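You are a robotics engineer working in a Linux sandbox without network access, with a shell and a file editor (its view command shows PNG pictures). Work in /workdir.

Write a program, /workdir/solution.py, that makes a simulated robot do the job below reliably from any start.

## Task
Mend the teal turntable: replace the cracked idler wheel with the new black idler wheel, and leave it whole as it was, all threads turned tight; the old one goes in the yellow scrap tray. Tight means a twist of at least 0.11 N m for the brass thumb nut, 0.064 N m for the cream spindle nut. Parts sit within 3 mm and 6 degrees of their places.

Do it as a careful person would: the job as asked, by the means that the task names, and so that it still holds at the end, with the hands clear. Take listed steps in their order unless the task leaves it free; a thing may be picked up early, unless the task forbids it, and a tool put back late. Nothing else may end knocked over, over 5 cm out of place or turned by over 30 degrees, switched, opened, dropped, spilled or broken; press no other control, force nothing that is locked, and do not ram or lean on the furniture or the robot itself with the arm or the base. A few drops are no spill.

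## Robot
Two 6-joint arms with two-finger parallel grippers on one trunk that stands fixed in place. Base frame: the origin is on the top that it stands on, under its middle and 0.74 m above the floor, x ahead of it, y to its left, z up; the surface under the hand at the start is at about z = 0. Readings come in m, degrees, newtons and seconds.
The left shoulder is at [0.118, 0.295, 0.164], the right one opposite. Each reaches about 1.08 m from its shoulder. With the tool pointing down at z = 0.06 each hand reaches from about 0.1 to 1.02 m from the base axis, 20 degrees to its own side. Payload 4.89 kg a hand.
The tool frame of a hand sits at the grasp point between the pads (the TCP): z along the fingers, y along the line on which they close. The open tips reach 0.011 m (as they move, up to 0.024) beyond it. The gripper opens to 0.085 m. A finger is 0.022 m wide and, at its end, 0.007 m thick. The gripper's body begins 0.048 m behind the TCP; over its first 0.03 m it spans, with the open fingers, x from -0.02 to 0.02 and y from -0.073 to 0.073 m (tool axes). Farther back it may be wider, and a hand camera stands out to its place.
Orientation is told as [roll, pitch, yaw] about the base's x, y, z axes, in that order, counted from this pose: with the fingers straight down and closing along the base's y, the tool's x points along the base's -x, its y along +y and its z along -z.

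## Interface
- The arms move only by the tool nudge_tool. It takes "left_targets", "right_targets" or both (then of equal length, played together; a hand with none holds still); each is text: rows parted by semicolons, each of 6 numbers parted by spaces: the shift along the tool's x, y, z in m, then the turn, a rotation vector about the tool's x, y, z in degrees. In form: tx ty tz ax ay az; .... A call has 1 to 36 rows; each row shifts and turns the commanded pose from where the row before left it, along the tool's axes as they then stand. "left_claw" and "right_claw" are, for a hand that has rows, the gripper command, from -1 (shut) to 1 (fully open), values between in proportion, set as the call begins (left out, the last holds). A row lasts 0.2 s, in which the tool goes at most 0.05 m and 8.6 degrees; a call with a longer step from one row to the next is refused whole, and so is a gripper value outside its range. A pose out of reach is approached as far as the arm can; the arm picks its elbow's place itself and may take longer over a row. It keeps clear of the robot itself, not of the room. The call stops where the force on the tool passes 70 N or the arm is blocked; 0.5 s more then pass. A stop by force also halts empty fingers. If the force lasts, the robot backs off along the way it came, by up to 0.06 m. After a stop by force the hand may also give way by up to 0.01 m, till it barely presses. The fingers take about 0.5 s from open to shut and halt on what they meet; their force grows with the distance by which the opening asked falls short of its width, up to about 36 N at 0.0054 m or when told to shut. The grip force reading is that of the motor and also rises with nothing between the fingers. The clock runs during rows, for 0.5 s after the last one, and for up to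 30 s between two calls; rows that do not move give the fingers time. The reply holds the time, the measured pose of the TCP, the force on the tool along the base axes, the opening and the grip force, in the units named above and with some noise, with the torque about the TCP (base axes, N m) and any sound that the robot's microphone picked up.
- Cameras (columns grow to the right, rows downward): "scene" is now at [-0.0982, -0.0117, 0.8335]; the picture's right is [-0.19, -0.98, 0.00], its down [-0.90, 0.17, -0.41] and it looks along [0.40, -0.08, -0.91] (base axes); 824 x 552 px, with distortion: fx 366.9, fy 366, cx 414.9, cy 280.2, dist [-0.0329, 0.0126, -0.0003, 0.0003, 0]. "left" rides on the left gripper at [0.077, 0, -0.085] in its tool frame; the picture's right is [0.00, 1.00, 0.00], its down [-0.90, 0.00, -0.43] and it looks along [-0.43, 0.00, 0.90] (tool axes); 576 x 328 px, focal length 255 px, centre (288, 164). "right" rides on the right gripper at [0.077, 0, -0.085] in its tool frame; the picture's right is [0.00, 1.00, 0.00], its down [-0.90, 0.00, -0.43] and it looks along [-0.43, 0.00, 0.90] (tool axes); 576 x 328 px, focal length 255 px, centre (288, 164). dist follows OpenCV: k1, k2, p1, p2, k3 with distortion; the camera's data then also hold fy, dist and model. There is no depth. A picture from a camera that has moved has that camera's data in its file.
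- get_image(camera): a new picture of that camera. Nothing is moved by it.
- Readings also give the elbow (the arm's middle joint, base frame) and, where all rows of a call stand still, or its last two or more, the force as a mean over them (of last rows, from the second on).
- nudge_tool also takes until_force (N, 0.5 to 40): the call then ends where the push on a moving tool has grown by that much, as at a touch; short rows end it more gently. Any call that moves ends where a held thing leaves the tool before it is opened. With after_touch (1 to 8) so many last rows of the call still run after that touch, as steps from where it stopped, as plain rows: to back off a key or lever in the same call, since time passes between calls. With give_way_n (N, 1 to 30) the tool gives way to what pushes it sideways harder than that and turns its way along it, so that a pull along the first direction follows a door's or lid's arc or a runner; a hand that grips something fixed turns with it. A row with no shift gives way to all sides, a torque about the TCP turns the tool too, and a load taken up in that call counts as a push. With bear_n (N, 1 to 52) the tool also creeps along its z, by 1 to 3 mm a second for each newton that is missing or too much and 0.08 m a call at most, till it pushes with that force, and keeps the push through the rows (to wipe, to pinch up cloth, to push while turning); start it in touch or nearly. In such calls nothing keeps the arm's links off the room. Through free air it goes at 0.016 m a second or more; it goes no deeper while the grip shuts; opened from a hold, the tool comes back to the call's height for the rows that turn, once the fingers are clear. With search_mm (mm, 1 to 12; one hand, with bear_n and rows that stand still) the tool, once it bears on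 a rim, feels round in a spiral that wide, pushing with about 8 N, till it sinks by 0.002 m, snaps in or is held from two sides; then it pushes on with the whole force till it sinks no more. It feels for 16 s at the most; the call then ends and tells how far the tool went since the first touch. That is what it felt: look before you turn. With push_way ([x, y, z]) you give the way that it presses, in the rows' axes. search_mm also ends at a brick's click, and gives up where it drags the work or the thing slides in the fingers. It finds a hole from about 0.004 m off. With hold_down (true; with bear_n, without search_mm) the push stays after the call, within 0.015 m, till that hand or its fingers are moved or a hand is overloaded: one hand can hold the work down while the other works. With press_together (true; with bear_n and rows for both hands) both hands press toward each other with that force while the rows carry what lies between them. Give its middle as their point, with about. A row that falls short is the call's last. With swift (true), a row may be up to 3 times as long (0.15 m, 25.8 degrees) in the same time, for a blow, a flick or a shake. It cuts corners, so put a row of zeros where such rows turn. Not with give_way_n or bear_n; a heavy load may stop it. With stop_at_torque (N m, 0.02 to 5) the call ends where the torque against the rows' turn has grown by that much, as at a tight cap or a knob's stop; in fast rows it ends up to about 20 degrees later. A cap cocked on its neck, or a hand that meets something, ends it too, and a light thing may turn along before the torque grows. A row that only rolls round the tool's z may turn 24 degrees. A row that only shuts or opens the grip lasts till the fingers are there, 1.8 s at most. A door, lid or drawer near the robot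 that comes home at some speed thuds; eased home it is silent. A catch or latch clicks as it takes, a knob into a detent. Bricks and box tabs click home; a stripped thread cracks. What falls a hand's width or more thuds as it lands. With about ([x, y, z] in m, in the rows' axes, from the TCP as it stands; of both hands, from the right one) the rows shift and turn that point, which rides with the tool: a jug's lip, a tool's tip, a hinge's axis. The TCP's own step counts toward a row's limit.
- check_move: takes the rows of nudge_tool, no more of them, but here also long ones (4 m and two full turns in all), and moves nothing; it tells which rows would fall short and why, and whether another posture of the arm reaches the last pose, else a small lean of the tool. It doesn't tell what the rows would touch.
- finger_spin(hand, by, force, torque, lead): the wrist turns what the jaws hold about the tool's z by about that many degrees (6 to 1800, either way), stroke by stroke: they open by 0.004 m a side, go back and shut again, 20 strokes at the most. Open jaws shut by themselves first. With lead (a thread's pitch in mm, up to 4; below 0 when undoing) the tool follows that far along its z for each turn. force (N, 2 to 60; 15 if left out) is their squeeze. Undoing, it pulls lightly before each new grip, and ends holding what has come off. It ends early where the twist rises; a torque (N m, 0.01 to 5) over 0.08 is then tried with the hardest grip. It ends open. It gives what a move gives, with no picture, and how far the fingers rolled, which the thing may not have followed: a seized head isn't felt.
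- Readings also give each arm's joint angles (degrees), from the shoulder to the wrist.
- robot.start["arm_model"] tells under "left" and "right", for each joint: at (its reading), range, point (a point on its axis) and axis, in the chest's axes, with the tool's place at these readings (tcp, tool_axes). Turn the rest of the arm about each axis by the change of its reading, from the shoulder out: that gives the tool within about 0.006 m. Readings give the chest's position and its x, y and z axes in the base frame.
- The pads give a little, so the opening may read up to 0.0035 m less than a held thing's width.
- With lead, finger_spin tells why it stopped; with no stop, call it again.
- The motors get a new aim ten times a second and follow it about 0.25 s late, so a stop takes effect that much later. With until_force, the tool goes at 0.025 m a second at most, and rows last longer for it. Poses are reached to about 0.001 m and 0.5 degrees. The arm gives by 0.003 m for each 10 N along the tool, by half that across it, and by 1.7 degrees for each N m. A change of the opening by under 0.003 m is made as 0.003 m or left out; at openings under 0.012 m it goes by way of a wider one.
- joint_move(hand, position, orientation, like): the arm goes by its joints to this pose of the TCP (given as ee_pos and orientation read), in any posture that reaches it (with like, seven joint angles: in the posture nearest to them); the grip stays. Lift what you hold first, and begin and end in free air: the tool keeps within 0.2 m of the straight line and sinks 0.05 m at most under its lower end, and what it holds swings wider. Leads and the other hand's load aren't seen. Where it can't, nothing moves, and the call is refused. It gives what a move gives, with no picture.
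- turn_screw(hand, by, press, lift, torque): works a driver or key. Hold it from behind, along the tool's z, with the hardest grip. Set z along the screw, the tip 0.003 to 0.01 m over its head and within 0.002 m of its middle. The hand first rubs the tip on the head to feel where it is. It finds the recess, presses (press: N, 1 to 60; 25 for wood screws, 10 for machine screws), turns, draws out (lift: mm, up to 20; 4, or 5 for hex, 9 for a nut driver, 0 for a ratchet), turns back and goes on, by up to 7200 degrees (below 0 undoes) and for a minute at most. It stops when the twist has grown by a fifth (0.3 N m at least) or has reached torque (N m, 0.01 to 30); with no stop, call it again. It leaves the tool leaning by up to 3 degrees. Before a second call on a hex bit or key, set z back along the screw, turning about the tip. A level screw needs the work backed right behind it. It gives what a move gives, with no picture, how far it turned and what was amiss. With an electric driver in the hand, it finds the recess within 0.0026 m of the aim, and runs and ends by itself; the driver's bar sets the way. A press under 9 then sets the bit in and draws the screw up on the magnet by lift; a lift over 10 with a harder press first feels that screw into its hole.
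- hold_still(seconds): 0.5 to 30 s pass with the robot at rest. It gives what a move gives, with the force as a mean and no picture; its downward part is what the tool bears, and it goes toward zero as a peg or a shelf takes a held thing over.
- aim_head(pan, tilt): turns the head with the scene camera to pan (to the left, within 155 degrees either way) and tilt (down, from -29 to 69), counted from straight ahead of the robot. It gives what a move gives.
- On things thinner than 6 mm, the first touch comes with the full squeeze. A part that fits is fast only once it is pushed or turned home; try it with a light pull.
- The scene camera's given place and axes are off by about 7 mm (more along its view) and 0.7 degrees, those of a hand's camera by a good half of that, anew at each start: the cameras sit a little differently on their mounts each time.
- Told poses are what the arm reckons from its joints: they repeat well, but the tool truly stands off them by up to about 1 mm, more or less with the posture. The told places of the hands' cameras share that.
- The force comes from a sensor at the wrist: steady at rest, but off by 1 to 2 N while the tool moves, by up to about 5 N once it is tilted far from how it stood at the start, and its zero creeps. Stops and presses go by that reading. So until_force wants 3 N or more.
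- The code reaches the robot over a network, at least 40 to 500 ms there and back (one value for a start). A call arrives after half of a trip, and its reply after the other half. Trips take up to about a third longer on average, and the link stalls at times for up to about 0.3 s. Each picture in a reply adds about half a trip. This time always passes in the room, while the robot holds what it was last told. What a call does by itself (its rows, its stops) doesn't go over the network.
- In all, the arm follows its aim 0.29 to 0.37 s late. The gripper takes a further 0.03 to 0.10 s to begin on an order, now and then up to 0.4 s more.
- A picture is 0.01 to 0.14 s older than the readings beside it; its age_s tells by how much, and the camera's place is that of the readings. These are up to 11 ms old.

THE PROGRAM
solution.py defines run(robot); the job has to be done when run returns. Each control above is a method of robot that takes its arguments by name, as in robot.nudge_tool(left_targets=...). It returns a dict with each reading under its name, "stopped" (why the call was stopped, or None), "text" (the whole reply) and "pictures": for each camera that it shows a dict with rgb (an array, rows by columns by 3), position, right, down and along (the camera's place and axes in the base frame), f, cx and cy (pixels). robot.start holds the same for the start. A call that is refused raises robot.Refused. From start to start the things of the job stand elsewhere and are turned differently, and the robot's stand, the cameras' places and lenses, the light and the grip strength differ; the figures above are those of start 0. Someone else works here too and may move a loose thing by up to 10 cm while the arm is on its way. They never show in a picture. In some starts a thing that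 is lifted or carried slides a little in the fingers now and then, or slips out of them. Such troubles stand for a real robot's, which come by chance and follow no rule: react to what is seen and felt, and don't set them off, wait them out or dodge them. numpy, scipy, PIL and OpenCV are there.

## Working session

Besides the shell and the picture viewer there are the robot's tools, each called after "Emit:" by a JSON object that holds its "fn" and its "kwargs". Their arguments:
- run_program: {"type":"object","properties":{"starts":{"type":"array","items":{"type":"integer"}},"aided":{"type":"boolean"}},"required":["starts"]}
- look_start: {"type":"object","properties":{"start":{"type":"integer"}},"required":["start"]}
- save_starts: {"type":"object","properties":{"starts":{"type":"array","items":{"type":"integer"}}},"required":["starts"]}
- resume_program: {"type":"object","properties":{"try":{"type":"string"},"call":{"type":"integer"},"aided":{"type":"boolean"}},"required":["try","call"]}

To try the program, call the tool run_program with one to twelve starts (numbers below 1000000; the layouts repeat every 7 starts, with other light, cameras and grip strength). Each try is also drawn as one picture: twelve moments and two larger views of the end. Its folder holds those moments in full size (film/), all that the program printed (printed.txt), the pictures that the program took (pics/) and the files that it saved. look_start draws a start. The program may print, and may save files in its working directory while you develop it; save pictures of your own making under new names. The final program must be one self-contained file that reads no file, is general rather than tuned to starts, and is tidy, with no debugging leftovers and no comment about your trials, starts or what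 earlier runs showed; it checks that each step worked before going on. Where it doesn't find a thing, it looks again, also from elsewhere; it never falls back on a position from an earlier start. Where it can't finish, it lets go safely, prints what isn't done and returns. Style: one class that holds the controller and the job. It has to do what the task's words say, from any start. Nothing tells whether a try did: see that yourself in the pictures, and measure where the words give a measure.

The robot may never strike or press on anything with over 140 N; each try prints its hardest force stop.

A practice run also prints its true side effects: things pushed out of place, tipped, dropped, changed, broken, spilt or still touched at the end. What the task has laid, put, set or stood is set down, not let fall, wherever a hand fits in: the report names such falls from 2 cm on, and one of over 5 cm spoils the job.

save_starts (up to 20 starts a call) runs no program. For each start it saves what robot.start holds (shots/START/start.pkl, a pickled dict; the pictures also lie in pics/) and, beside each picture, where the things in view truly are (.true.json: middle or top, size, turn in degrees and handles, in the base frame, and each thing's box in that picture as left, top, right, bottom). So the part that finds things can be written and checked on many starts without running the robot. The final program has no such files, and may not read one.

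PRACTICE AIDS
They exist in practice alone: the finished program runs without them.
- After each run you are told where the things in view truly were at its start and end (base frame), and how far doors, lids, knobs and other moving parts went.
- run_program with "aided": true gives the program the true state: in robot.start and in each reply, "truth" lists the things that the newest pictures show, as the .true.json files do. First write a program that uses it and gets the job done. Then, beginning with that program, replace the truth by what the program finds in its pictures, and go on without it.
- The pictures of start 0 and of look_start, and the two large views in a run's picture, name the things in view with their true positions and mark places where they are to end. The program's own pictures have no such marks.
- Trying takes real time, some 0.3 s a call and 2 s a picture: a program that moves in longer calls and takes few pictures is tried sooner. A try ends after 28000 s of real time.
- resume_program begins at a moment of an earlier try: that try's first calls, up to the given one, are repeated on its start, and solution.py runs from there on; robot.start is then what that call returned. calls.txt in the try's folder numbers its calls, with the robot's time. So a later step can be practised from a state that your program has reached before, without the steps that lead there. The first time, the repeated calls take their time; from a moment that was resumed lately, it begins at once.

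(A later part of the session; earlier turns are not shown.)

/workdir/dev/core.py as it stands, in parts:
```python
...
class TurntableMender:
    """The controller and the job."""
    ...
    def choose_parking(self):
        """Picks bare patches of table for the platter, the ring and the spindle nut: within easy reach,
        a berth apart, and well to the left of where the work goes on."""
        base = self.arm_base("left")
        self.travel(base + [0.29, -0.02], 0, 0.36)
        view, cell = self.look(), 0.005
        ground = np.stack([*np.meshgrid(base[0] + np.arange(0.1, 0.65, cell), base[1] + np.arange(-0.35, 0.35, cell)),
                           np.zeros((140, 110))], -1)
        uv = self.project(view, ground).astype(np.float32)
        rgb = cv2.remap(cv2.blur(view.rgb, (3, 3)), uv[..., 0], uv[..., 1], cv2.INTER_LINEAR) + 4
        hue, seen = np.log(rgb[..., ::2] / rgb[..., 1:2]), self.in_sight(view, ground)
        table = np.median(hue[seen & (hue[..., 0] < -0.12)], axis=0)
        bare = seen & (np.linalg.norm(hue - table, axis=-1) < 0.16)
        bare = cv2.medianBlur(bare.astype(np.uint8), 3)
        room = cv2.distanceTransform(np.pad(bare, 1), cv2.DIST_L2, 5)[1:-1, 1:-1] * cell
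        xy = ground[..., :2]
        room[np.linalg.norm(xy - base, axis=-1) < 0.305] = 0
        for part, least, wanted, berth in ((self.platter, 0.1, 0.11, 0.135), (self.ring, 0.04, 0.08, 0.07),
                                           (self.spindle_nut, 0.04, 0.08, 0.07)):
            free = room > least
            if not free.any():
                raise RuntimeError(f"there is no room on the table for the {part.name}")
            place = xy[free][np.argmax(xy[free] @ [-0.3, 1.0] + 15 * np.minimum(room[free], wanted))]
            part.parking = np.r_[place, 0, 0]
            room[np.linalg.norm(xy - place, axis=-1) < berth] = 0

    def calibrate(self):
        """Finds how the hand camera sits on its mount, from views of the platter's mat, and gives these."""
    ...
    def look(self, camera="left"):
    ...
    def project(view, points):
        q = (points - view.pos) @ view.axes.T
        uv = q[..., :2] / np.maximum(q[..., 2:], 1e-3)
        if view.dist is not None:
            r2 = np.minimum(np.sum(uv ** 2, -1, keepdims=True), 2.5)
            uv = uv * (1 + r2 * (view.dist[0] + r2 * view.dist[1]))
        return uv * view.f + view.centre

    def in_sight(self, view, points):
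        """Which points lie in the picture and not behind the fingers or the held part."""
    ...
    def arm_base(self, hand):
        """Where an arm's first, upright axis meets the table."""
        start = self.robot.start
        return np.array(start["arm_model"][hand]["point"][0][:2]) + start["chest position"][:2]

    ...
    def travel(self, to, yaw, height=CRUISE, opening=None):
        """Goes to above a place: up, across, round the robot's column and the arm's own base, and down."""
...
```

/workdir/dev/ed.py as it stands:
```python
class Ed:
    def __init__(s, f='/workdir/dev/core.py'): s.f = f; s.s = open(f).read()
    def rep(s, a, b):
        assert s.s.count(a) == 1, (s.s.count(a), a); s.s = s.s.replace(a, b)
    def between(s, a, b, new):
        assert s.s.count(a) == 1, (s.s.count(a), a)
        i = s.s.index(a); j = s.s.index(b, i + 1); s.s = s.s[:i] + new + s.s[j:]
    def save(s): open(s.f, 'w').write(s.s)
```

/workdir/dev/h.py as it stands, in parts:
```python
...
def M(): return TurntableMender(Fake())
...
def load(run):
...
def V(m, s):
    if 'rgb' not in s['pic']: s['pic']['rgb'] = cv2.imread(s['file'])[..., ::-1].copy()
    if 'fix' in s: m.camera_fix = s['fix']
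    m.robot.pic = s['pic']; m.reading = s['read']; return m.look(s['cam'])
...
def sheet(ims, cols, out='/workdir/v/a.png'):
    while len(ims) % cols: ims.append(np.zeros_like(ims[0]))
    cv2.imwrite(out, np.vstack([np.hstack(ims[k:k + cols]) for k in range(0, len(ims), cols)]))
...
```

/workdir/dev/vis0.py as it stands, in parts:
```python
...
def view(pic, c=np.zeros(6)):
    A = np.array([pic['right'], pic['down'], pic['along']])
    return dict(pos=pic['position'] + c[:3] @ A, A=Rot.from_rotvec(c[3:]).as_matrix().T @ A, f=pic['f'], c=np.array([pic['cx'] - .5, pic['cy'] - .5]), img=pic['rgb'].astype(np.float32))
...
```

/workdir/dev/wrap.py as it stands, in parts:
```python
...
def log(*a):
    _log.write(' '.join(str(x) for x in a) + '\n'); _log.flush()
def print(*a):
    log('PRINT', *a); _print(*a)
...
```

Emit:
{"fn": "run_program", "kwargs": {"starts": [36,37,38,39,40,41,42,43], "aided": true}}

```text
start 36: the program ran to its end; ended at 985 s after 463 calls; force stops 0; side effects: none; picture: runs/016_start36/film.png
truly, at the start (base frame, m): teal turntable middle [0.194, 0.004, 0.062], turned -91.0 degrees; black idler wheel middle [0.082, -0.247, 0.024], turned -84.0 degrees; turntable platter middle [0.195, 0.042, 0.081], turned -91.0 degrees; red centre ring middle [0.195, 0.042, 0.101], turned -91.0 degrees; cream spindle nut middle [0.195, 0.042, 0.119], turned -91.0 degrees; yellow scrap tray top [0.238, -0.29, 0.004], turned -93.0 degrees; red bead middle [0.51, -0.4, 0.014], turned -8.0 degrees; turntable leaflet middle [0.434, 0.023, 0.133], turned -93.0 degrees; yellow scrap tray middle [0.238, -0.29, 0.013], turned -93.0 degrees
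truly, at the end (base frame, m): teal turntable middle [0.208, 0.002, 0.062], turned -94.0 degrees; black idler wheel middle [0.144, 0.044, 0.06], turned -43.0 degrees; blue keeper bar middle [0.147, 0.082, 0.094], turned -95.0 degrees; turntable platter middle [0.347, 0.53, 0.029], turned -91.0 degrees; brass thumb nut middle [0.281, 0.003, 0.052], turned -150.0 degrees; brass thumb nut middle [0.272, -0.038, 0.052], turned -149.0 degrees; cracked idler wheel middle [0.238, -0.289, 0.012], turned -135.0 degrees; yellow scrap tray top [0.238, -0.29, 0.004], turned -93.0 degrees; spare part board middle [0.082, -0.247, 0.013], turned -84.0 degrees; yellow scrap tray middle [0.238, -0.29, 0.013], turned -93.0 degrees
Trying again: the fingers touched something before they were round the platter.
Trying again: the fingers missed the brass thumb nut.
Stopped: the blue keeper bar was not found. Not done: fit the blue keeper bar; screw on the first brass thumb nut; screw on the second brass thumb nut; fit the platter; fit the red centre ring; screw on the cream spindle nut.

start 37: the program ran to its end; ended at 13 s after 5 calls; force stops 0; side effects: none; picture: runs/016_start37/film.png
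truly, at the start (base frame, m): teal turntable middle [0.2, 0.015, 0.062], turned -94.0 degrees; black idler wheel middle [0.074, -0.262, 0.024], turned -102.0 degrees; turntable platter middle [0.203, 0.053, 0.081], turned -94.0 degrees; red centre ring middle [0.203, 0.053, 0.101], turned -94.0 degrees; cream spindle nut middle [0.203, 0.053, 0.119], turned -94.0 degrees; yellow scrap tray top [0.246, -0.25, 0.004], turned -121.0 degrees; red bead middle [0.51, -0.4, 0.014], turned -8.0 degrees; turntable leaflet middle [0.447, 0.029, 0.133], turned -87.0 degrees; orange flannel middle [0.596, 0.442, 0.007], its own corners [[0.685, 0.589, 0.001], [0.535, 0.593, 0.001], [0.523, 0.293, 0.001], [0.622, 0.293, 0.021]], 40% lying open
truly, at the end (base frame, m): teal turntable middle [0.2, 0.015, 0.062], turned -94.0 degrees; black idler wheel middle [0.074, -0.262, 0.024], turned -102.0 degrees; turntable platter middle [0.203, 0.053, 0.081], turned -94.0 degrees; red centre ring middle [0.203, 0.053, 0.101], turned -94.0 degrees; cream spindle nut middle [0.203, 0.053, 0.119], turned -94.0 degrees; yellow scrap tray top [0.246, -0.25, 0.004], turned -121.0 degrees; orange flannel middle [0.596, 0.442, 0.007], its own corners [[0.685, 0.589, 0.001], [0.535, 0.593, 0.001], [0.523, 0.293, 0.001], [0.622, 0.293, 0.021]], 40% lying open
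Stopped: there is no room on the table for the platter. Not done: find the turntable; take off the cream spindle nut; take off the red centre ring; take off the platter; take off the first brass thumb nut; take off the second brass thumb nut; take off the blue keeper bar; put the cracked wheel in the scrap tray; fit the new wheel; fit the blue keeper bar; screw on the first brass thumb nut; screw on the second brass thumb nut; fit the platter; fit the red centre ring; screw on the cream spindle nut.

start 38: the program ran to its end; ended at 1399 s after 757 calls; force stops 0; side effects: none; picture: runs/016_start38/film.png
truly, at the start (base frame, m): teal turntable middle [0.184, 0.075, 0.062], turned -94.0 degrees; black idler wheel middle [0.064, -0.22, 0.024], turned -93.0 degrees; turntable platter middle [0.187, 0.113, 0.081], turned -94.0 degrees; red centre ring middle [0.187, 0.113, 0.101], turned -94.0 degrees; cream spindle nut middle [0.187, 0.113, 0.119], turned -94.0 degrees; yellow scrap tray top [0.256, -0.213, 0.004], turned -98.0 degrees; turntable leaflet middle [0.452, 0.059, 0.133], turned -83.0 degrees; orange flannel middle [0.596, 0.442, 0.007], its own corners [[0.685, 0.589, 0.001], [0.535, 0.593, 0.001], [0.523, 0.293, 0.001], [0.622, 0.293, 0.021]], 40% lying open
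truly, at the end (base frame, m): teal turntable middle [0.169, 0.09, 0.062], turned -88.0 degrees; turntable platter middle [0.167, 0.128, 0.081], turned -80.0 degrees; red centre ring middle [0.167, 0.128, 0.101], turned -88.0 degrees; cream spindle nut middle [0.167, 0.128, 0.119], turned -150.0 degrees; cracked idler wheel middle [0.256, -0.213, 0.012], turned -135.0 degrees; yellow scrap tray top [0.256, -0.213, 0.004], turned -98.0 degrees; turntable leaflet middle [0.452, 0.059, 0.133], turned -83.0 degrees
Trying again: the fingers missed the brass thumb nut.
Trying again: the cracked idler wheel did not come to rest in its place.
Trying again: the fingers touched something before they were round the brass thumb nut.
Trying again: the red centre ring slipped out of the fingers.
The turntable is mended.

start 39: the program ran to its end; ended at 1263 s after 694 calls; force stops 0; side effects: none; picture: runs/016_start39/film.png
truly, at the start (base frame, m): teal turntable middle [0.196, 0.037, 0.062], turned -96.0 degrees; black idler wheel middle [0.029, -0.266, 0.024], turned -70.0 degrees; turntable platter middle [0.2, 0.075, 0.081], turned -96.0 degrees; red centre ring middle [0.2, 0.075, 0.101], turned -96.0 degrees; cream spindle nut middle [0.2, 0.075, 0.119], turned -96.0 degrees; yellow scrap tray top [0.255, -0.22, 0.004], turned -88.0 degrees; orange flannel middle [0.596, 0.442, 0.007], its own corners [[0.685, 0.589, 0.001], [0.535, 0.593, 0.001], [0.523, 0.293, 0.001], [0.622, 0.293, 0.021]], 40% lying open; turntable leaflet middle [0.444, 0.014, 0.133], turned -90.0 degrees; red bead middle [0.51, -0.4, 0.014], turned -8.0 degrees; yellow scrap tray middle [0.255, -0.22, 0.013], turned -88.0 degrees
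truly, at the end (base frame, m): teal turntable middle [0.195, 0.037, 0.062], turned -95.0 degrees; turntable platter middle [0.199, 0.075, 0.081], turned -94.0 degrees; red centre ring middle [0.198, 0.076, 0.101], turned -86.0 degrees; cream spindle nut middle [0.199, 0.075, 0.119], turned -157.0 degrees; cracked idler wheel middle [0.255, -0.221, 0.012], turned -134.0 degrees; yellow scrap tray top [0.255, -0.22, 0.004], turned -88.0 degrees; turntable leaflet middle [0.444, 0.014, 0.133], turned -90.0 degrees; yellow scrap tray middle [0.255, -0.22, 0.013], turned -88.0 degrees
Trying again: the fingers touched something before they were round the black idler wheel.
Trying again: the fingers touched something before they were round the blue keeper bar.
Trying again: the blue keeper bar slipped out of the fingers.
Trying again: the red centre ring slipped out of the fingers.
The turntable is mended.

start 40: the program ran to its end; ended at 1256 s after 688 calls; force stops 0; side effects: none; picture: runs/016_start40/film.png
truly, at the start (base frame, m): teal turntable middle [0.199, 0.056, 0.062], turned -93.0 degrees; black idler wheel middle [0.038, -0.204, 0.024], turned -89.0 degrees; turntable platter middle [0.201, 0.094, 0.081], turned -93.0 degrees; red centre ring middle [0.201, 0.094, 0.101], turned -93.0 degrees; cream spindle nut middle [0.201, 0.094, 0.119], turned -93.0 degrees; yellow scrap tray top [0.256, -0.282, 0.004], turned -106.0 degrees; turntable leaflet middle [0.45, 0.005, 0.133], turned -91.0 degrees; orange flannel middle [0.596, 0.442, 0.007], its own corners [[0.685, 0.589, 0.001], [0.535, 0.593, 0.001], [0.523, 0.293, 0.001], [0.622, 0.293, 0.021]], 40% lying open; red bead middle [0.51, -0.4, 0.014], turned -8.0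 degrees; yellow scrap tray middle [0.256, -0.282, 0.013], turned -106.0 degrees
truly, at the end (base frame, m): teal turntable middle [0.198, 0.056, 0.062], turned -93.0 degrees; turntable platter middle [0.2, 0.094, 0.081], turned -94.0 degrees; red centre ring middle [0.201, 0.094, 0.101], turned -79.0 degrees; cream spindle nut middle [0.2, 0.094, 0.119], turned -153.0 degrees; cracked idler wheel middle [0.256, -0.283, 0.012], turned -135.0 degrees; yellow scrap tray top [0.256, -0.282, 0.004], turned -106.0 degrees; turntable leaflet middle [0.45, 0.005, 0.133], turned -91.0 degrees
Trying again: the fingers missed the brass thumb nut.
Trying again: the fingers touched something before they were round the brass thumb nut.
Trying again: the brass thumb nut slipped out of the fingers.
Trying again: the fingers missed the platter.
Trying again: the red centre ring slipped out of the fingers.
The turntable is mended.

start 41: the program ran to its end; ended at 13 s after 5 calls; force stops 0; side effects: none; picture: runs/016_start41/film.png
truly, at the start (base frame, m): teal turntable middle [0.203, 0.062, 0.062], turned -95.0 degrees; black idler wheel middle [0.067, -0.214, 0.024], turned -94.0 degrees; turntable platter middle [0.206, 0.1, 0.081], turned -95.0 degrees; red centre ring middle [0.206, 0.1, 0.101], turned -95.0 degrees; cream spindle nut middle [0.206, 0.1, 0.119], turned -95.0 degrees; yellow scrap tray top [0.25, -0.288, 0.004], turned -78.0 degrees; orange flannel middle [0.596, 0.442, 0.007], its own corners [[0.685, 0.589, 0.001], [0.535, 0.593, 0.001], [0.523, 0.293, 0.001], [0.622, 0.293, 0.021]], 40% lying open; turntable leaflet middle [0.454, 0.035, 0.133], turned -95.0 degrees; red bead middle [0.51, -0.4, 0.014], turned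 -8.0 degrees
truly, at the end (base frame, m): teal turntable middle [0.203, 0.062, 0.062], turned -95.0 degrees; black idler wheel middle [0.067, -0.214, 0.024], turned -94.0 degrees; turntable platter middle [0.206, 0.1, 0.081], turned -95.0 degrees; red centre ring middle [0.206, 0.1, 0.101], turned -95.0 degrees; cream spindle nut middle [0.206, 0.1, 0.119], turned -95.0 degrees; yellow scrap tray top [0.25, -0.288, 0.004], turned -78.0 degrees; orange flannel middle [0.596, 0.442, 0.007], its own corners [[0.685, 0.589, 0.001], [0.535, 0.593, 0.001], [0.523, 0.293, 0.001], [0.622, 0.293, 0.021]], 40% lying open
Stopped: there is no room on the table for the platter. Not done: find the turntable; take off the cream spindle nut; take off the red centre ring; take off the platter; take off the first brass thumb nut; take off the second brass thumb nut; take off the blue keeper bar; put the cracked wheel in the scrap tray; fit the new wheel; fit the blue keeper bar; screw on the first brass thumb nut; screw on the second brass thumb nut; fit the platter; fit the red centre ring; screw on the cream spindle nut.

start 42: the program ran to its end; ended at 1340 s after 654 calls; force stops 0; side effects: none; picture: runs/016_start42/film.png
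truly, at the start (base frame, m): teal turntable middle [0.209, 0.067, 0.062], turned -97.0 degrees; black idler wheel middle [0.037, -0.232, 0.024], turned -101.0 degrees; turntable platter middle [0.213, 0.105, 0.081], turned -97.0 degrees; red centre ring middle [0.213, 0.105, 0.101], turned -97.0 degrees; cream spindle nut middle [0.213, 0.105, 0.119], turned -97.0 degrees; yellow scrap tray top [0.23, -0.192, 0.004], turned -113.0 degrees; turntable leaflet middle [0.457, 0.027, 0.133], turned -88.0 degrees; orange flannel middle [0.596, 0.442, 0.007], its own corners [[0.685, 0.589, 0.001], [0.535, 0.593, 0.001], [0.523, 0.293, 0.001], [0.622, 0.293, 0.021]], 40% lying open
truly, at the end (base frame, m): teal turntable middle [0.209, 0.068, 0.062], turned -97.0 degrees; turntable platter middle [0.213, 0.106, 0.081], turned -96.0 degrees; red centre ring middle [0.213, 0.106, 0.101], turned -96.0 degrees; cream spindle nut middle [0.213, 0.105, 0.119], turned -167.0 degrees; cracked idler wheel middle [0.229, -0.192, 0.012], turned -136.0 degrees; yellow scrap tray top [0.23, -0.192, 0.004], turned -113.0 degrees; turntable leaflet middle [0.457, 0.027, 0.133], turned -88.0 degrees; yellow scrap tray middle [0.23, -0.192, 0.013], turned -113.0 degrees
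Trying again: the fingers missed the brass thumb nut.
Trying again: the fingers touched something before they were round the brass thumb nut.
Trying again: the brass thumb nut slipped out of the fingers.
Trying again: the brass thumb nut slipped out of the fingers.
Trying again: the fingers missed the platter.
Trying again: the red centre ring slipped out of the fingers.
The turntable is mended.

start 43: the program ran to its end; ended at 1248 s after 678 calls; force stops 0; side effects: none; picture: runs/016_start43/film.png
truly, at the start (base frame, m): teal turntable middle [0.194, 0.004, 0.062], turned -91.0 degrees; black idler wheel middle [0.082, -0.247, 0.024], turned -84.0 degrees; turntable platter middle [0.195, 0.042, 0.081], turned -91.0 degrees; red centre ring middle [0.195, 0.042, 0.101], turned -91.0 degrees; cream spindle nut middle [0.195, 0.042, 0.119], turned -91.0 degrees; yellow scrap tray top [0.238, -0.29, 0.004], turned -93.0 degrees; turntable leaflet middle [0.434, 0.023, 0.133], turned -93.0 degrees; red bead middle [0.51, -0.4, 0.014], turned -8.0 degrees; orange flannel middle [0.596, 0.442, 0.007], its own corners [[0.685, 0.589, 0.001], [0.535, 0.593, 0.001], [0.523, 0.293, 0.001], [0.622, 0.293, 0.021]], 40% lying open
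truly, at the end (base frame, m): teal turntable middle [0.21, -0.019, 0.062], turned -94.0 degrees; turntable platter middle [0.213, 0.019, 0.081], turned -93.0 degrees; red centre ring middle [0.213, 0.018, 0.101], turned -94.0 degrees; cream spindle nut middle [0.213, 0.018, 0.119], turned -144.0 degrees; cracked idler wheel middle [0.238, -0.291, 0.012], turned -136.0 degrees; yellow scrap tray top [0.238, -0.29, 0.004], turned -93.0 degrees; turntable leaflet middle [0.434, 0.023, 0.133], turned -93.0 degrees; spare part board middle [0.082, -0.247, 0.013], turned -84.0 degrees; yellow scrap tray middle [0.238, -0.29, 0.013], turned -93.0 degrees
Trying again: the fingers missed the platter.
The turntable is mended.
```

```bash
cd /workdir/dev; cat > t23.py <<'EOF'
from h import *
import core, inspect, textwrap
src = textwrap.dedent(inspect.getsource(TurntableMender.choose_parking)).replace("    xy = ground[..., :2]", "    self.dbg = (rgb, hue, seen, bare, room)\n    xy = ground[..., :2]")
exec(src, core.__dict__); TurntableMender.choose_parking = core.choose_parking
ims=[]
for run in ['016_start37','016_start41','016_start38']:
    m=M(); S=load(run); s=S[0]; v=V(m,s); m.travel=lambda *a,**k:None
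    try: m.choose_parking()
    except RuntimeError as e: print(e)
    rgb,hue,seen,bare,room=m.dbg; print(run, room.max(), np.median(rgb[bare>0],0), np.median(hue[bare>0],0))
    big=lambda a: cv2.resize(np.clip(a,0,255).astype(np.uint8).transpose(1,0,2),(418,328),interpolation=cv2.INTER_NEAREST)
    ims.append(np.hstack([np.clip(v.rgb[...,::-1],0,255).astype(np.uint8), big(np.dstack([hue[...,0]*250+160,bare*120,hue[...,1]*250+160])), big(rgb[...,::-1]*2*(0.4+0.6*bare[...,None]))]))
sheet(ims,1)
EOF
python3 t23.py
```

```text
there is no room on the table for the platter
016_start37 0.005 [35.09722  51.44423  43.795357] [-0.42298257 -0.158907  ]
there is no room on the table for the platter
016_start41 0.015 [25.180555 42.869793 38.555122] [-0.5275442  -0.12092971]
016_start38 0.08992248 [79.914276 99.61366  84.99414 ] [-0.21716918 -0.15578946]
```

View /workdir/v/a.png

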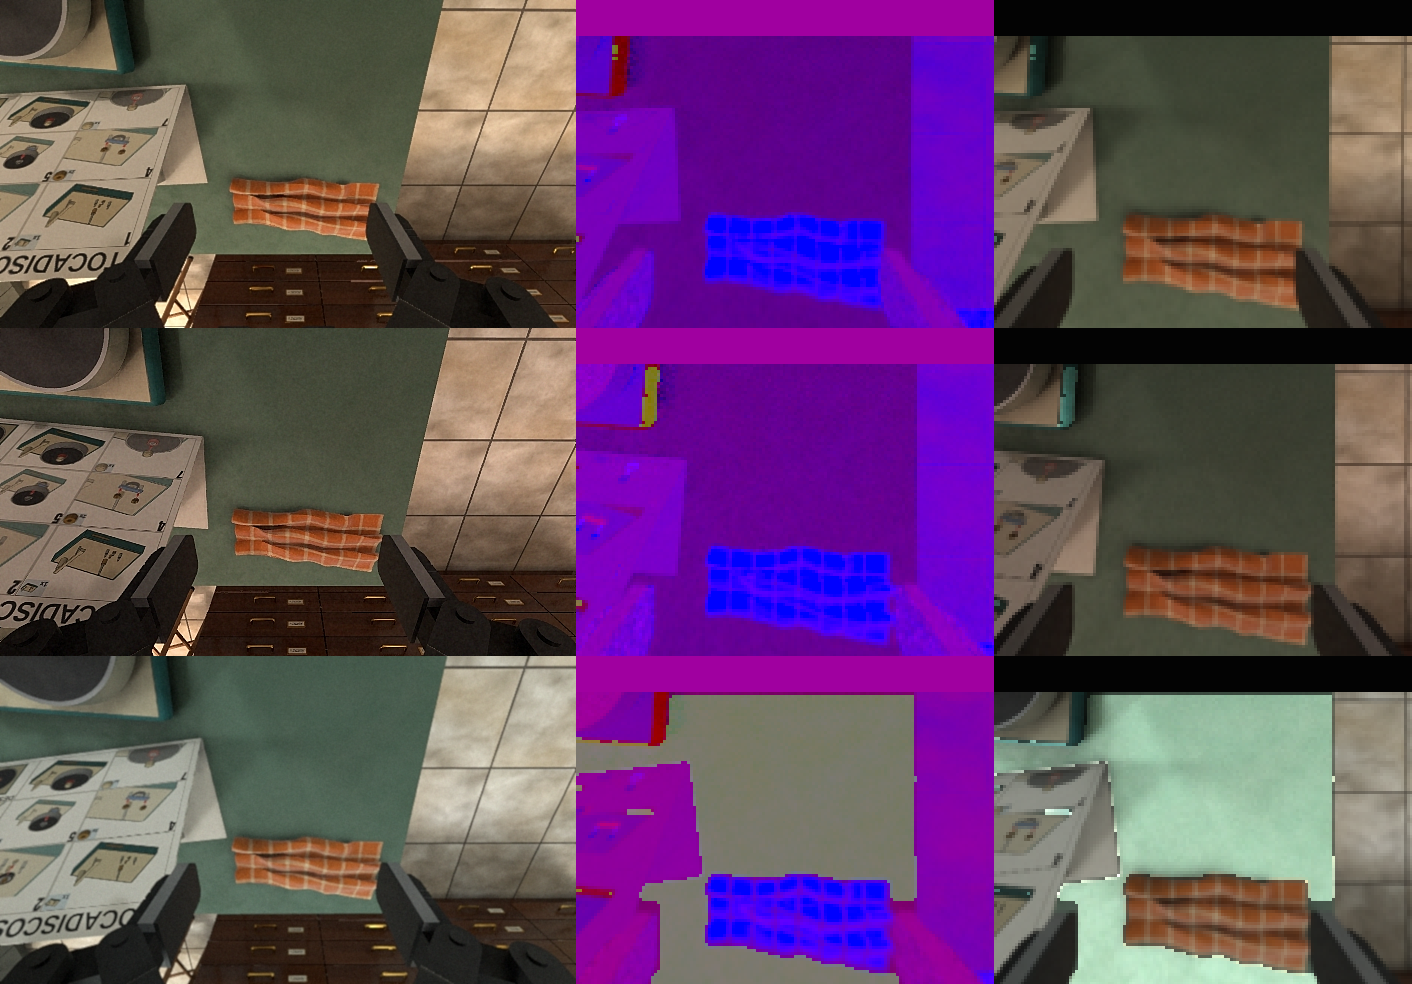

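```bash
cd /workdir/dev; cat > e25.py <<'EOF'
from ed import Ed
e = Ed()
e.between("    def choose_parking(self):", "    def calibrate(self):", '''    def choose_parking(self):
        """Picks bare patches of table for the platter, the ring and the spindle nut: within easy reach,
        a berth apart, and well to the left of where the work goes on."""
        for place, height in (([0.29, -0.02], 0.36), ([0.3, 0.08], 0.42), ([0.36, -0.1], 0.5)):
            self.travel(self.arm_base("left") + place, 0, height)
            xy, room = self.free_table(self.look())
            for part, least, wanted, berth in ((self.platter, 0.1, 0.11, 0.135), (self.ring, 0.04, 0.08, 0.07),
                                               (self.spindle_nut, 0.04, 0.08, 0.07)):
                free = room > least
                if not free.any():
                    break
                best = xy[free][np.argmax(xy[free] @ [-0.3, 1.0] + 15 * np.minimum(room[free], wanted))]
                part.parking = np.r_[best, 0, 0]
                room[np.linalg.norm(xy - best, axis=-1) < berth] = 0
            else:
                return
        raise RuntimeError("there is no room on the table to set the parts aside")

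    def free_table(self, view):
        """A grid of places before the left arm, each with its distance from anything but bare table,
        which is known by having the commonest hue."""
        base, cell = self.arm_base("left"), 0.005
        xy = base + np.stack(np.meshgrid(np.arange(0.1, 0.65, cell), np.arange(-0.35, 0.35, cell)), -1)
        ground = np.dstack([xy, np.zeros(xy.shape[:2])])
        uv = self.project(view, ground).astype(np.float32)
        rgb = cv2.remap(cv2.blur(view.rgb, (3, 3)), uv[..., 0], uv[..., 1], cv2.INTER_LINEAR) + 4
        hue, seen = np.log(rgb[..., ::2] / rgb[..., 1:2]), self.in_sight(view, ground)
        samples = hue[seen][::11]
        table = samples[np.argmax(np.sum(np.linalg.norm(samples[:, None] - samples, axis=-1) < 0.07, axis=1))]
        bare = cv2.medianBlur(np.uint8(seen & (np.linalg.norm(hue - table, axis=-1) < 0.15)), 3)
        room = cv2.distanceTransform(np.pad(bare, 1), cv2.DIST_L2, 5)[1:-1, 1:-1] * cell
        return xy, room * (np.linalg.norm(xy - base, axis=-1) > 0.305)

''')
e.save()
EOF
python3 e25.py; cat > t24.py <<'EOF'
from h import *
import core, inspect, textwrap
src = textwrap.dedent(inspect.getsource(TurntableMender.free_table)).replace("    return xy, room", "    self.dbg = (xy, rgb, hue, seen, table, samples)\n    return xy, room")
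exec(src, core.__dict__); TurntableMender.free_table = core.free_table
for d in sorted(glob.glob('/workdir/runs/01[456]_start*')):
    run=d.split('/')[-1]
    m=M(); S=load(run); s=S[0]; v=V(m,s); m.travel=lambda *a,**k:None
    try: m.choose_parking()
    except RuntimeError as e: print(e)
    xy,rgb,hue,seen,table,samples=m.dbg; dist=np.linalg.norm(hue-table,axis=-1); x,y=xy[...,0],xy[...,1]
    T_=seen&(x<0.5)&(y>0.3)&(y<0.61); L=seen&(x>0.4)&(x<0.55)&(y<0.19); F=seen&(y>0.67)&(x<0.55)
    cnt=np.sum(np.linalg.norm(samples[:,None]-samples,axis=-1)<0.07,1); far=np.linalg.norm(samples-table,axis=1)>0.16
    print(run[-2:], np.median(rgb[T_],0).round(), table.round(2), 'table p99.5 %.3f leaflet p20 %.2f floor p1 %.2f mode %d/%d'%(np.percentile(dist[T_],99.5),np.percentile(dist[L],20),np.percentile(dist[F],1),cnt.max(),cnt[far].max()), *[(p.parking[:2]*1000).round().astype(int) for p in (m.platter,m.ring,m.spindle_nut)])
EOF
python3 t24.py
```

```text
14 [80. 94. 78.] [-0.14 -0.18] table p99.5 0.049 leaflet p20 0.21 floor p1 0.23 mode 570/335 [350 520] [435 415] [365 385]
15 [67. 84. 69.] [-0.18 -0.18] table p99.5 0.072 leaflet p20 0.20 floor p1 0.22 mode 603/295 [345 530] [445 435] [365 395]
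16 [ 85. 102.  88.] [-0.16 -0.12] table p99.5 0.065 leaflet p20 0.19 floor p1 0.21 mode 583/318 [345 535] [450 450] [365 400]
17 [63. 72. 55.] [-0.1  -0.27] table p99.5 0.057 leaflet p20 0.20 floor p1 0.23 mode 565/338 [345 535] [445 440] [365 400]
18 [ 81. 100.  85.] [-0.17 -0.17] table p99.5 0.072 leaflet p20 0.21 floor p1 0.24 mode 600/275 [345 530] [450 445] [365 395]
19 [68. 79. 67.] [-0.14 -0.17] table p99.5 0.068 leaflet p20 0.21 floor p1 0.23 mode 590/298 [350 525] [435 420] [365 390]
20 [64. 79. 67.] [-0.19 -0.18] table p99.5 0.059 leaflet p20 0.22 floor p1 0.24 mode 562/333 [345 530] [445 435] [365 395]
21 [66. 75. 58.] [-0.09 -0.25] table p99.5 0.074 leaflet p20 0.19 floor p1 0.21 mode 559/307 [350 520] [435 415] [365 385]
22 [72. 85. 70.] [-0.13 -0.19] table p99.5 0.073 leaflet p20 0.19 floor p1 0.21 mode 610/299 [345 540] [445 445] [365 405]
23 [63. 76. 65.] [-0.17 -0.15] table p99.5 0.063 leaflet p20 0.20 floor p1 0.22 mode 589/320 [345 530] [450 445] [365 395]
24 [79. 91. 75.] [-0.14 -0.21] table p99.5 0.045 leaflet p20 0.23 floor p1 0.24 mode 546/343 [350 525] [435 420] [365 390]
25 [62. 75. 60.] [-0.17 -0.23] table p99.5 0.057 leaflet p20 0.23 floor p1 0.25 mode 601/297 [345 530] [455 450] [365 395]
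26 [65. 76. 61.] [-0.13 -0.21] table p99.5 0.058 leaflet p20 0.20 floor p1 0.23 mode 613/248 [345 535] [445 440] [365 400]
27 [57. 69. 56.] [-0.16 -0.21] table p99.5 0.064 leaflet p20 0.20 floor p1 0.23 mode 564/320 [345 530] [440 430] [365 395]
28 [60. 74. 61.] [-0.21 -0.2 ] table p99.5 0.049 leaflet p20 0.23 floor p1 0.25 mode 571/305 [345 530] [450 445] [365 395]
29 [68. 82. 68.] [-0.17 -0.18] table p99.5 0.062 leaflet p20 0.21 floor p1 0.23 mode 602/310 [345 530] [445 435] [365 395]
30 [65. 77. 65.] [-0.16 -0.16] table p99.5 0.061 leaflet p20 0.21 floor p1 0.21 mode 594/291 [345 535] [455 455] [365 400]
31 [73. 84. 70.] [-0.11 -0.19] table p99.5 0.063 leaflet p20 0.19 floor p1 0.21 mode 553/302 [345 540] [445 445] [365 405]
32 [70. 80. 66.] [-0.12 -0.19] table p99.5 0.067 leaflet p20 0.19 floor p1 0.21 mode 600/302 [345 535] [450 450] [365 400]
33 [62. 74. 60.] [-0.14 -0.2 ] table p99.5 0.073 leaflet p20 0.20 floor p1 0.21 mode 609/257 [345 530] [440 430] [365 395]
34 [66. 74. 58.] [-0.08 -0.25] table p99.5 0.063 leaflet p20 0.20 floor p1 0.22 mode 560/306 [350 525] [450 430] [365 390]
35 [79. 95. 80.] [-0.17 -0.17] table p99.5 0.067 leaflet p20 0.19 floor p1 0.24 mode 569/230 [350 520] [435 415] [365 385]
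36 [81. 92. 76.] [-0.1  -0.19] table p99.5 0.064 leaflet p20 0.20 floor p1 0.22 mode 598/310 [345 530] [450 445] [365 395]
37 [81. 88. 67.] [-0.06 -0.26] table p99.5 0.062 leaflet p20 0.19 floor p1 0.21 mode 595/261 [350 520] [435 415] [365 385]
38 [78. 97. 83.] [-0.2  -0.14] table p99.5 0.065 leaflet p20 0.20 floor p1 0.22 mode 545/338 [350 525] [445 425] [365 390]
39 [68. 79. 61.] [-0.12 -0.27] table p99.5 0.062 leaflet p20 0.21 floor p1 0.23 mode 603/283 [345 535] [450 450] [365 400]
40 [77. 91. 79.] [-0.14 -0.15] table p99.5 0.067 leaflet p20 0.20 floor p1 0.22 mode 617/247 [345 535] [445 440] [365 400]
41 [75. 79. 62.] [-0.04 -0.26] table p99.5 0.062 leaflet p20 0.20 floor p1 0.22 mode 573/279 [345 530] [445 435] [365 395]
42 [67. 80. 67.] [-0.15 -0.19] table p99.5 0.062 leaflet p20 0.21 floor p1 0.23 mode 564/317 [350 525] [435 420] [365 390]
43 [68. 80. 63.] [-0.13 -0.23] table p99.5 0.064 leaflet p20 0.21 floor p1 0.25 mode 613/276 [345 540] [440 440] [365 405]
```

Emit:
{"fn": "save_starts", "kwargs": {"starts": [500,501,502,503,504,505,506,507,508,509,510,511,512,513,514,515,516,517,518,519]}}

```text
shots/500: start.pkl, pics/000_scene.true.json, pics/000_right.true.json, pics/000_left.true.json
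shots/501: start.pkl, pics/000_scene.true.json, pics/000_right.true.json, pics/000_left.true.json
shots/502: start.pkl, pics/000_scene.true.json, pics/000_right.true.json, pics/000_left.true.json
shots/503: start.pkl, pics/000_scene.true.json, pics/000_right.true.json, pics/000_left.true.json
shots/504: start.pkl, pics/000_scene.true.json, pics/000_right.true.json, pics/000_left.true.json
shots/505: start.pkl, pics/000_scene.true.json, pics/000_right.true.json, pics/000_left.true.json
shots/506: start.pkl, pics/000_scene.true.json, pics/000_right.true.json, pics/000_left.true.json
shots/507: start.pkl, pics/000_scene.true.json, pics/000_right.true.json, pics/000_left.true.json
shots/508: start.pkl, pics/000_scene.true.json, pics/000_right.true.json, pics/000_left.true.json
shots/509: start.pkl, pics/000_scene.true.json, pics/000_right.true.json, pics/000_left.true.json
shots/510: start.pkl, pics/000_scene.true.json, pics/000_right.true.json, pics/000_left.true.json
shots/511: start.pkl, pics/000_scene.true.json, pics/000_right.true.json, pics/000_left.true.json
shots/512: start.pkl, pics/000_scene.true.json, pics/000_right.true.json, pics/000_left.true.json
shots/513: start.pkl, pics/000_scene.true.json, pics/000_right.true.json, pics/000_left.true.json
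shots/514: start.pkl, pics/000_scene.true.json, pics/000_right.true.json, pics/000_left.true.json
shots/515: start.pkl, pics/000_scene.true.json, pics/000_right.true.json, pics/000_left.true.json
shots/516: start.pkl, pics/000_scene.true.json, pics/000_right.true.json, pics/000_left.true.json
shots/517: start.pkl, pics/000_scene.true.json, pics/000_right.true.json, pics/000_left.true.json
shots/518: start.pkl, pics/000_scene.true.json, pics/000_right.true.json, pics/000_left.true.json
shots/519: start.pkl, pics/000_scene.true.json, pics/000_right.true.json, pics/000_left.true.json
```

Emit:
{"fn": "save_starts", "kwargs": {"starts": [520,521,522,523,524,525,526,527,528,529,530,531,532,533,534,535,536,537,538,539]}}

```text
shots/520: start.pkl, pics/000_scene.true.json, pics/000_right.true.json, pics/000_left.true.json
shots/521: start.pkl, pics/000_scene.true.json, pics/000_right.true.json, pics/000_left.true.json
shots/522: start.pkl, pics/000_scene.true.json, pics/000_right.true.json, pics/000_left.true.json
shots/523: start.pkl, pics/000_scene.true.json, pics/000_right.true.json, pics/000_left.true.json
shots/524: start.pkl, pics/000_scene.true.json, pics/000_right.true.json, pics/000_left.true.json
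shots/525: start.pkl, pics/000_scene.true.json, pics/000_right.true.json, pics/000_left.true.json
shots/526: start.pkl, pics/000_scene.true.json, pics/000_right.true.json, pics/000_left.true.json
shots/527: start.pkl, pics/000_scene.true.json, pics/000_right.true.json, pics/000_left.true.json
shots/528: start.pkl, pics/000_scene.true.json, pics/000_right.true.json, pics/000_left.true.json
shots/529: start.pkl, pics/000_scene.true.json, pics/000_right.true.json, pics/000_left.true.json
shots/530: start.pkl, pics/000_scene.true.json, pics/000_right.true.json, pics/000_left.true.json
shots/531: start.pkl, pics/000_scene.true.json, pics/000_right.true.json, pics/000_left.true.json
shots/532: start.pkl, pics/000_scene.true.json, pics/000_right.true.json, pics/000_left.true.json
shots/533: start.pkl, pics/000_scene.true.json, pics/000_right.true.json, pics/000_left.true.json
shots/534: start.pkl, pics/000_scene.true.json, pics/000_right.true.json, pics/000_left.true.json
shots/535: start.pkl, pics/000_scene.true.json, pics/000_right.true.json, pics/000_left.true.json
shots/536: start.pkl, pics/000_scene.true.json, pics/000_right.true.json, pics/000_left.true.json
shots/537: start.pkl, pics/000_scene.true.json, pics/000_right.true.json, pics/000_left.true.json
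shots/538: start.pkl, pics/000_scene.true.json, pics/000_right.true.json, pics/000_left.true.json
shots/539: start.pkl, pics/000_scene.true.json, pics/000_right.true.json, pics/000_left.true.json
```

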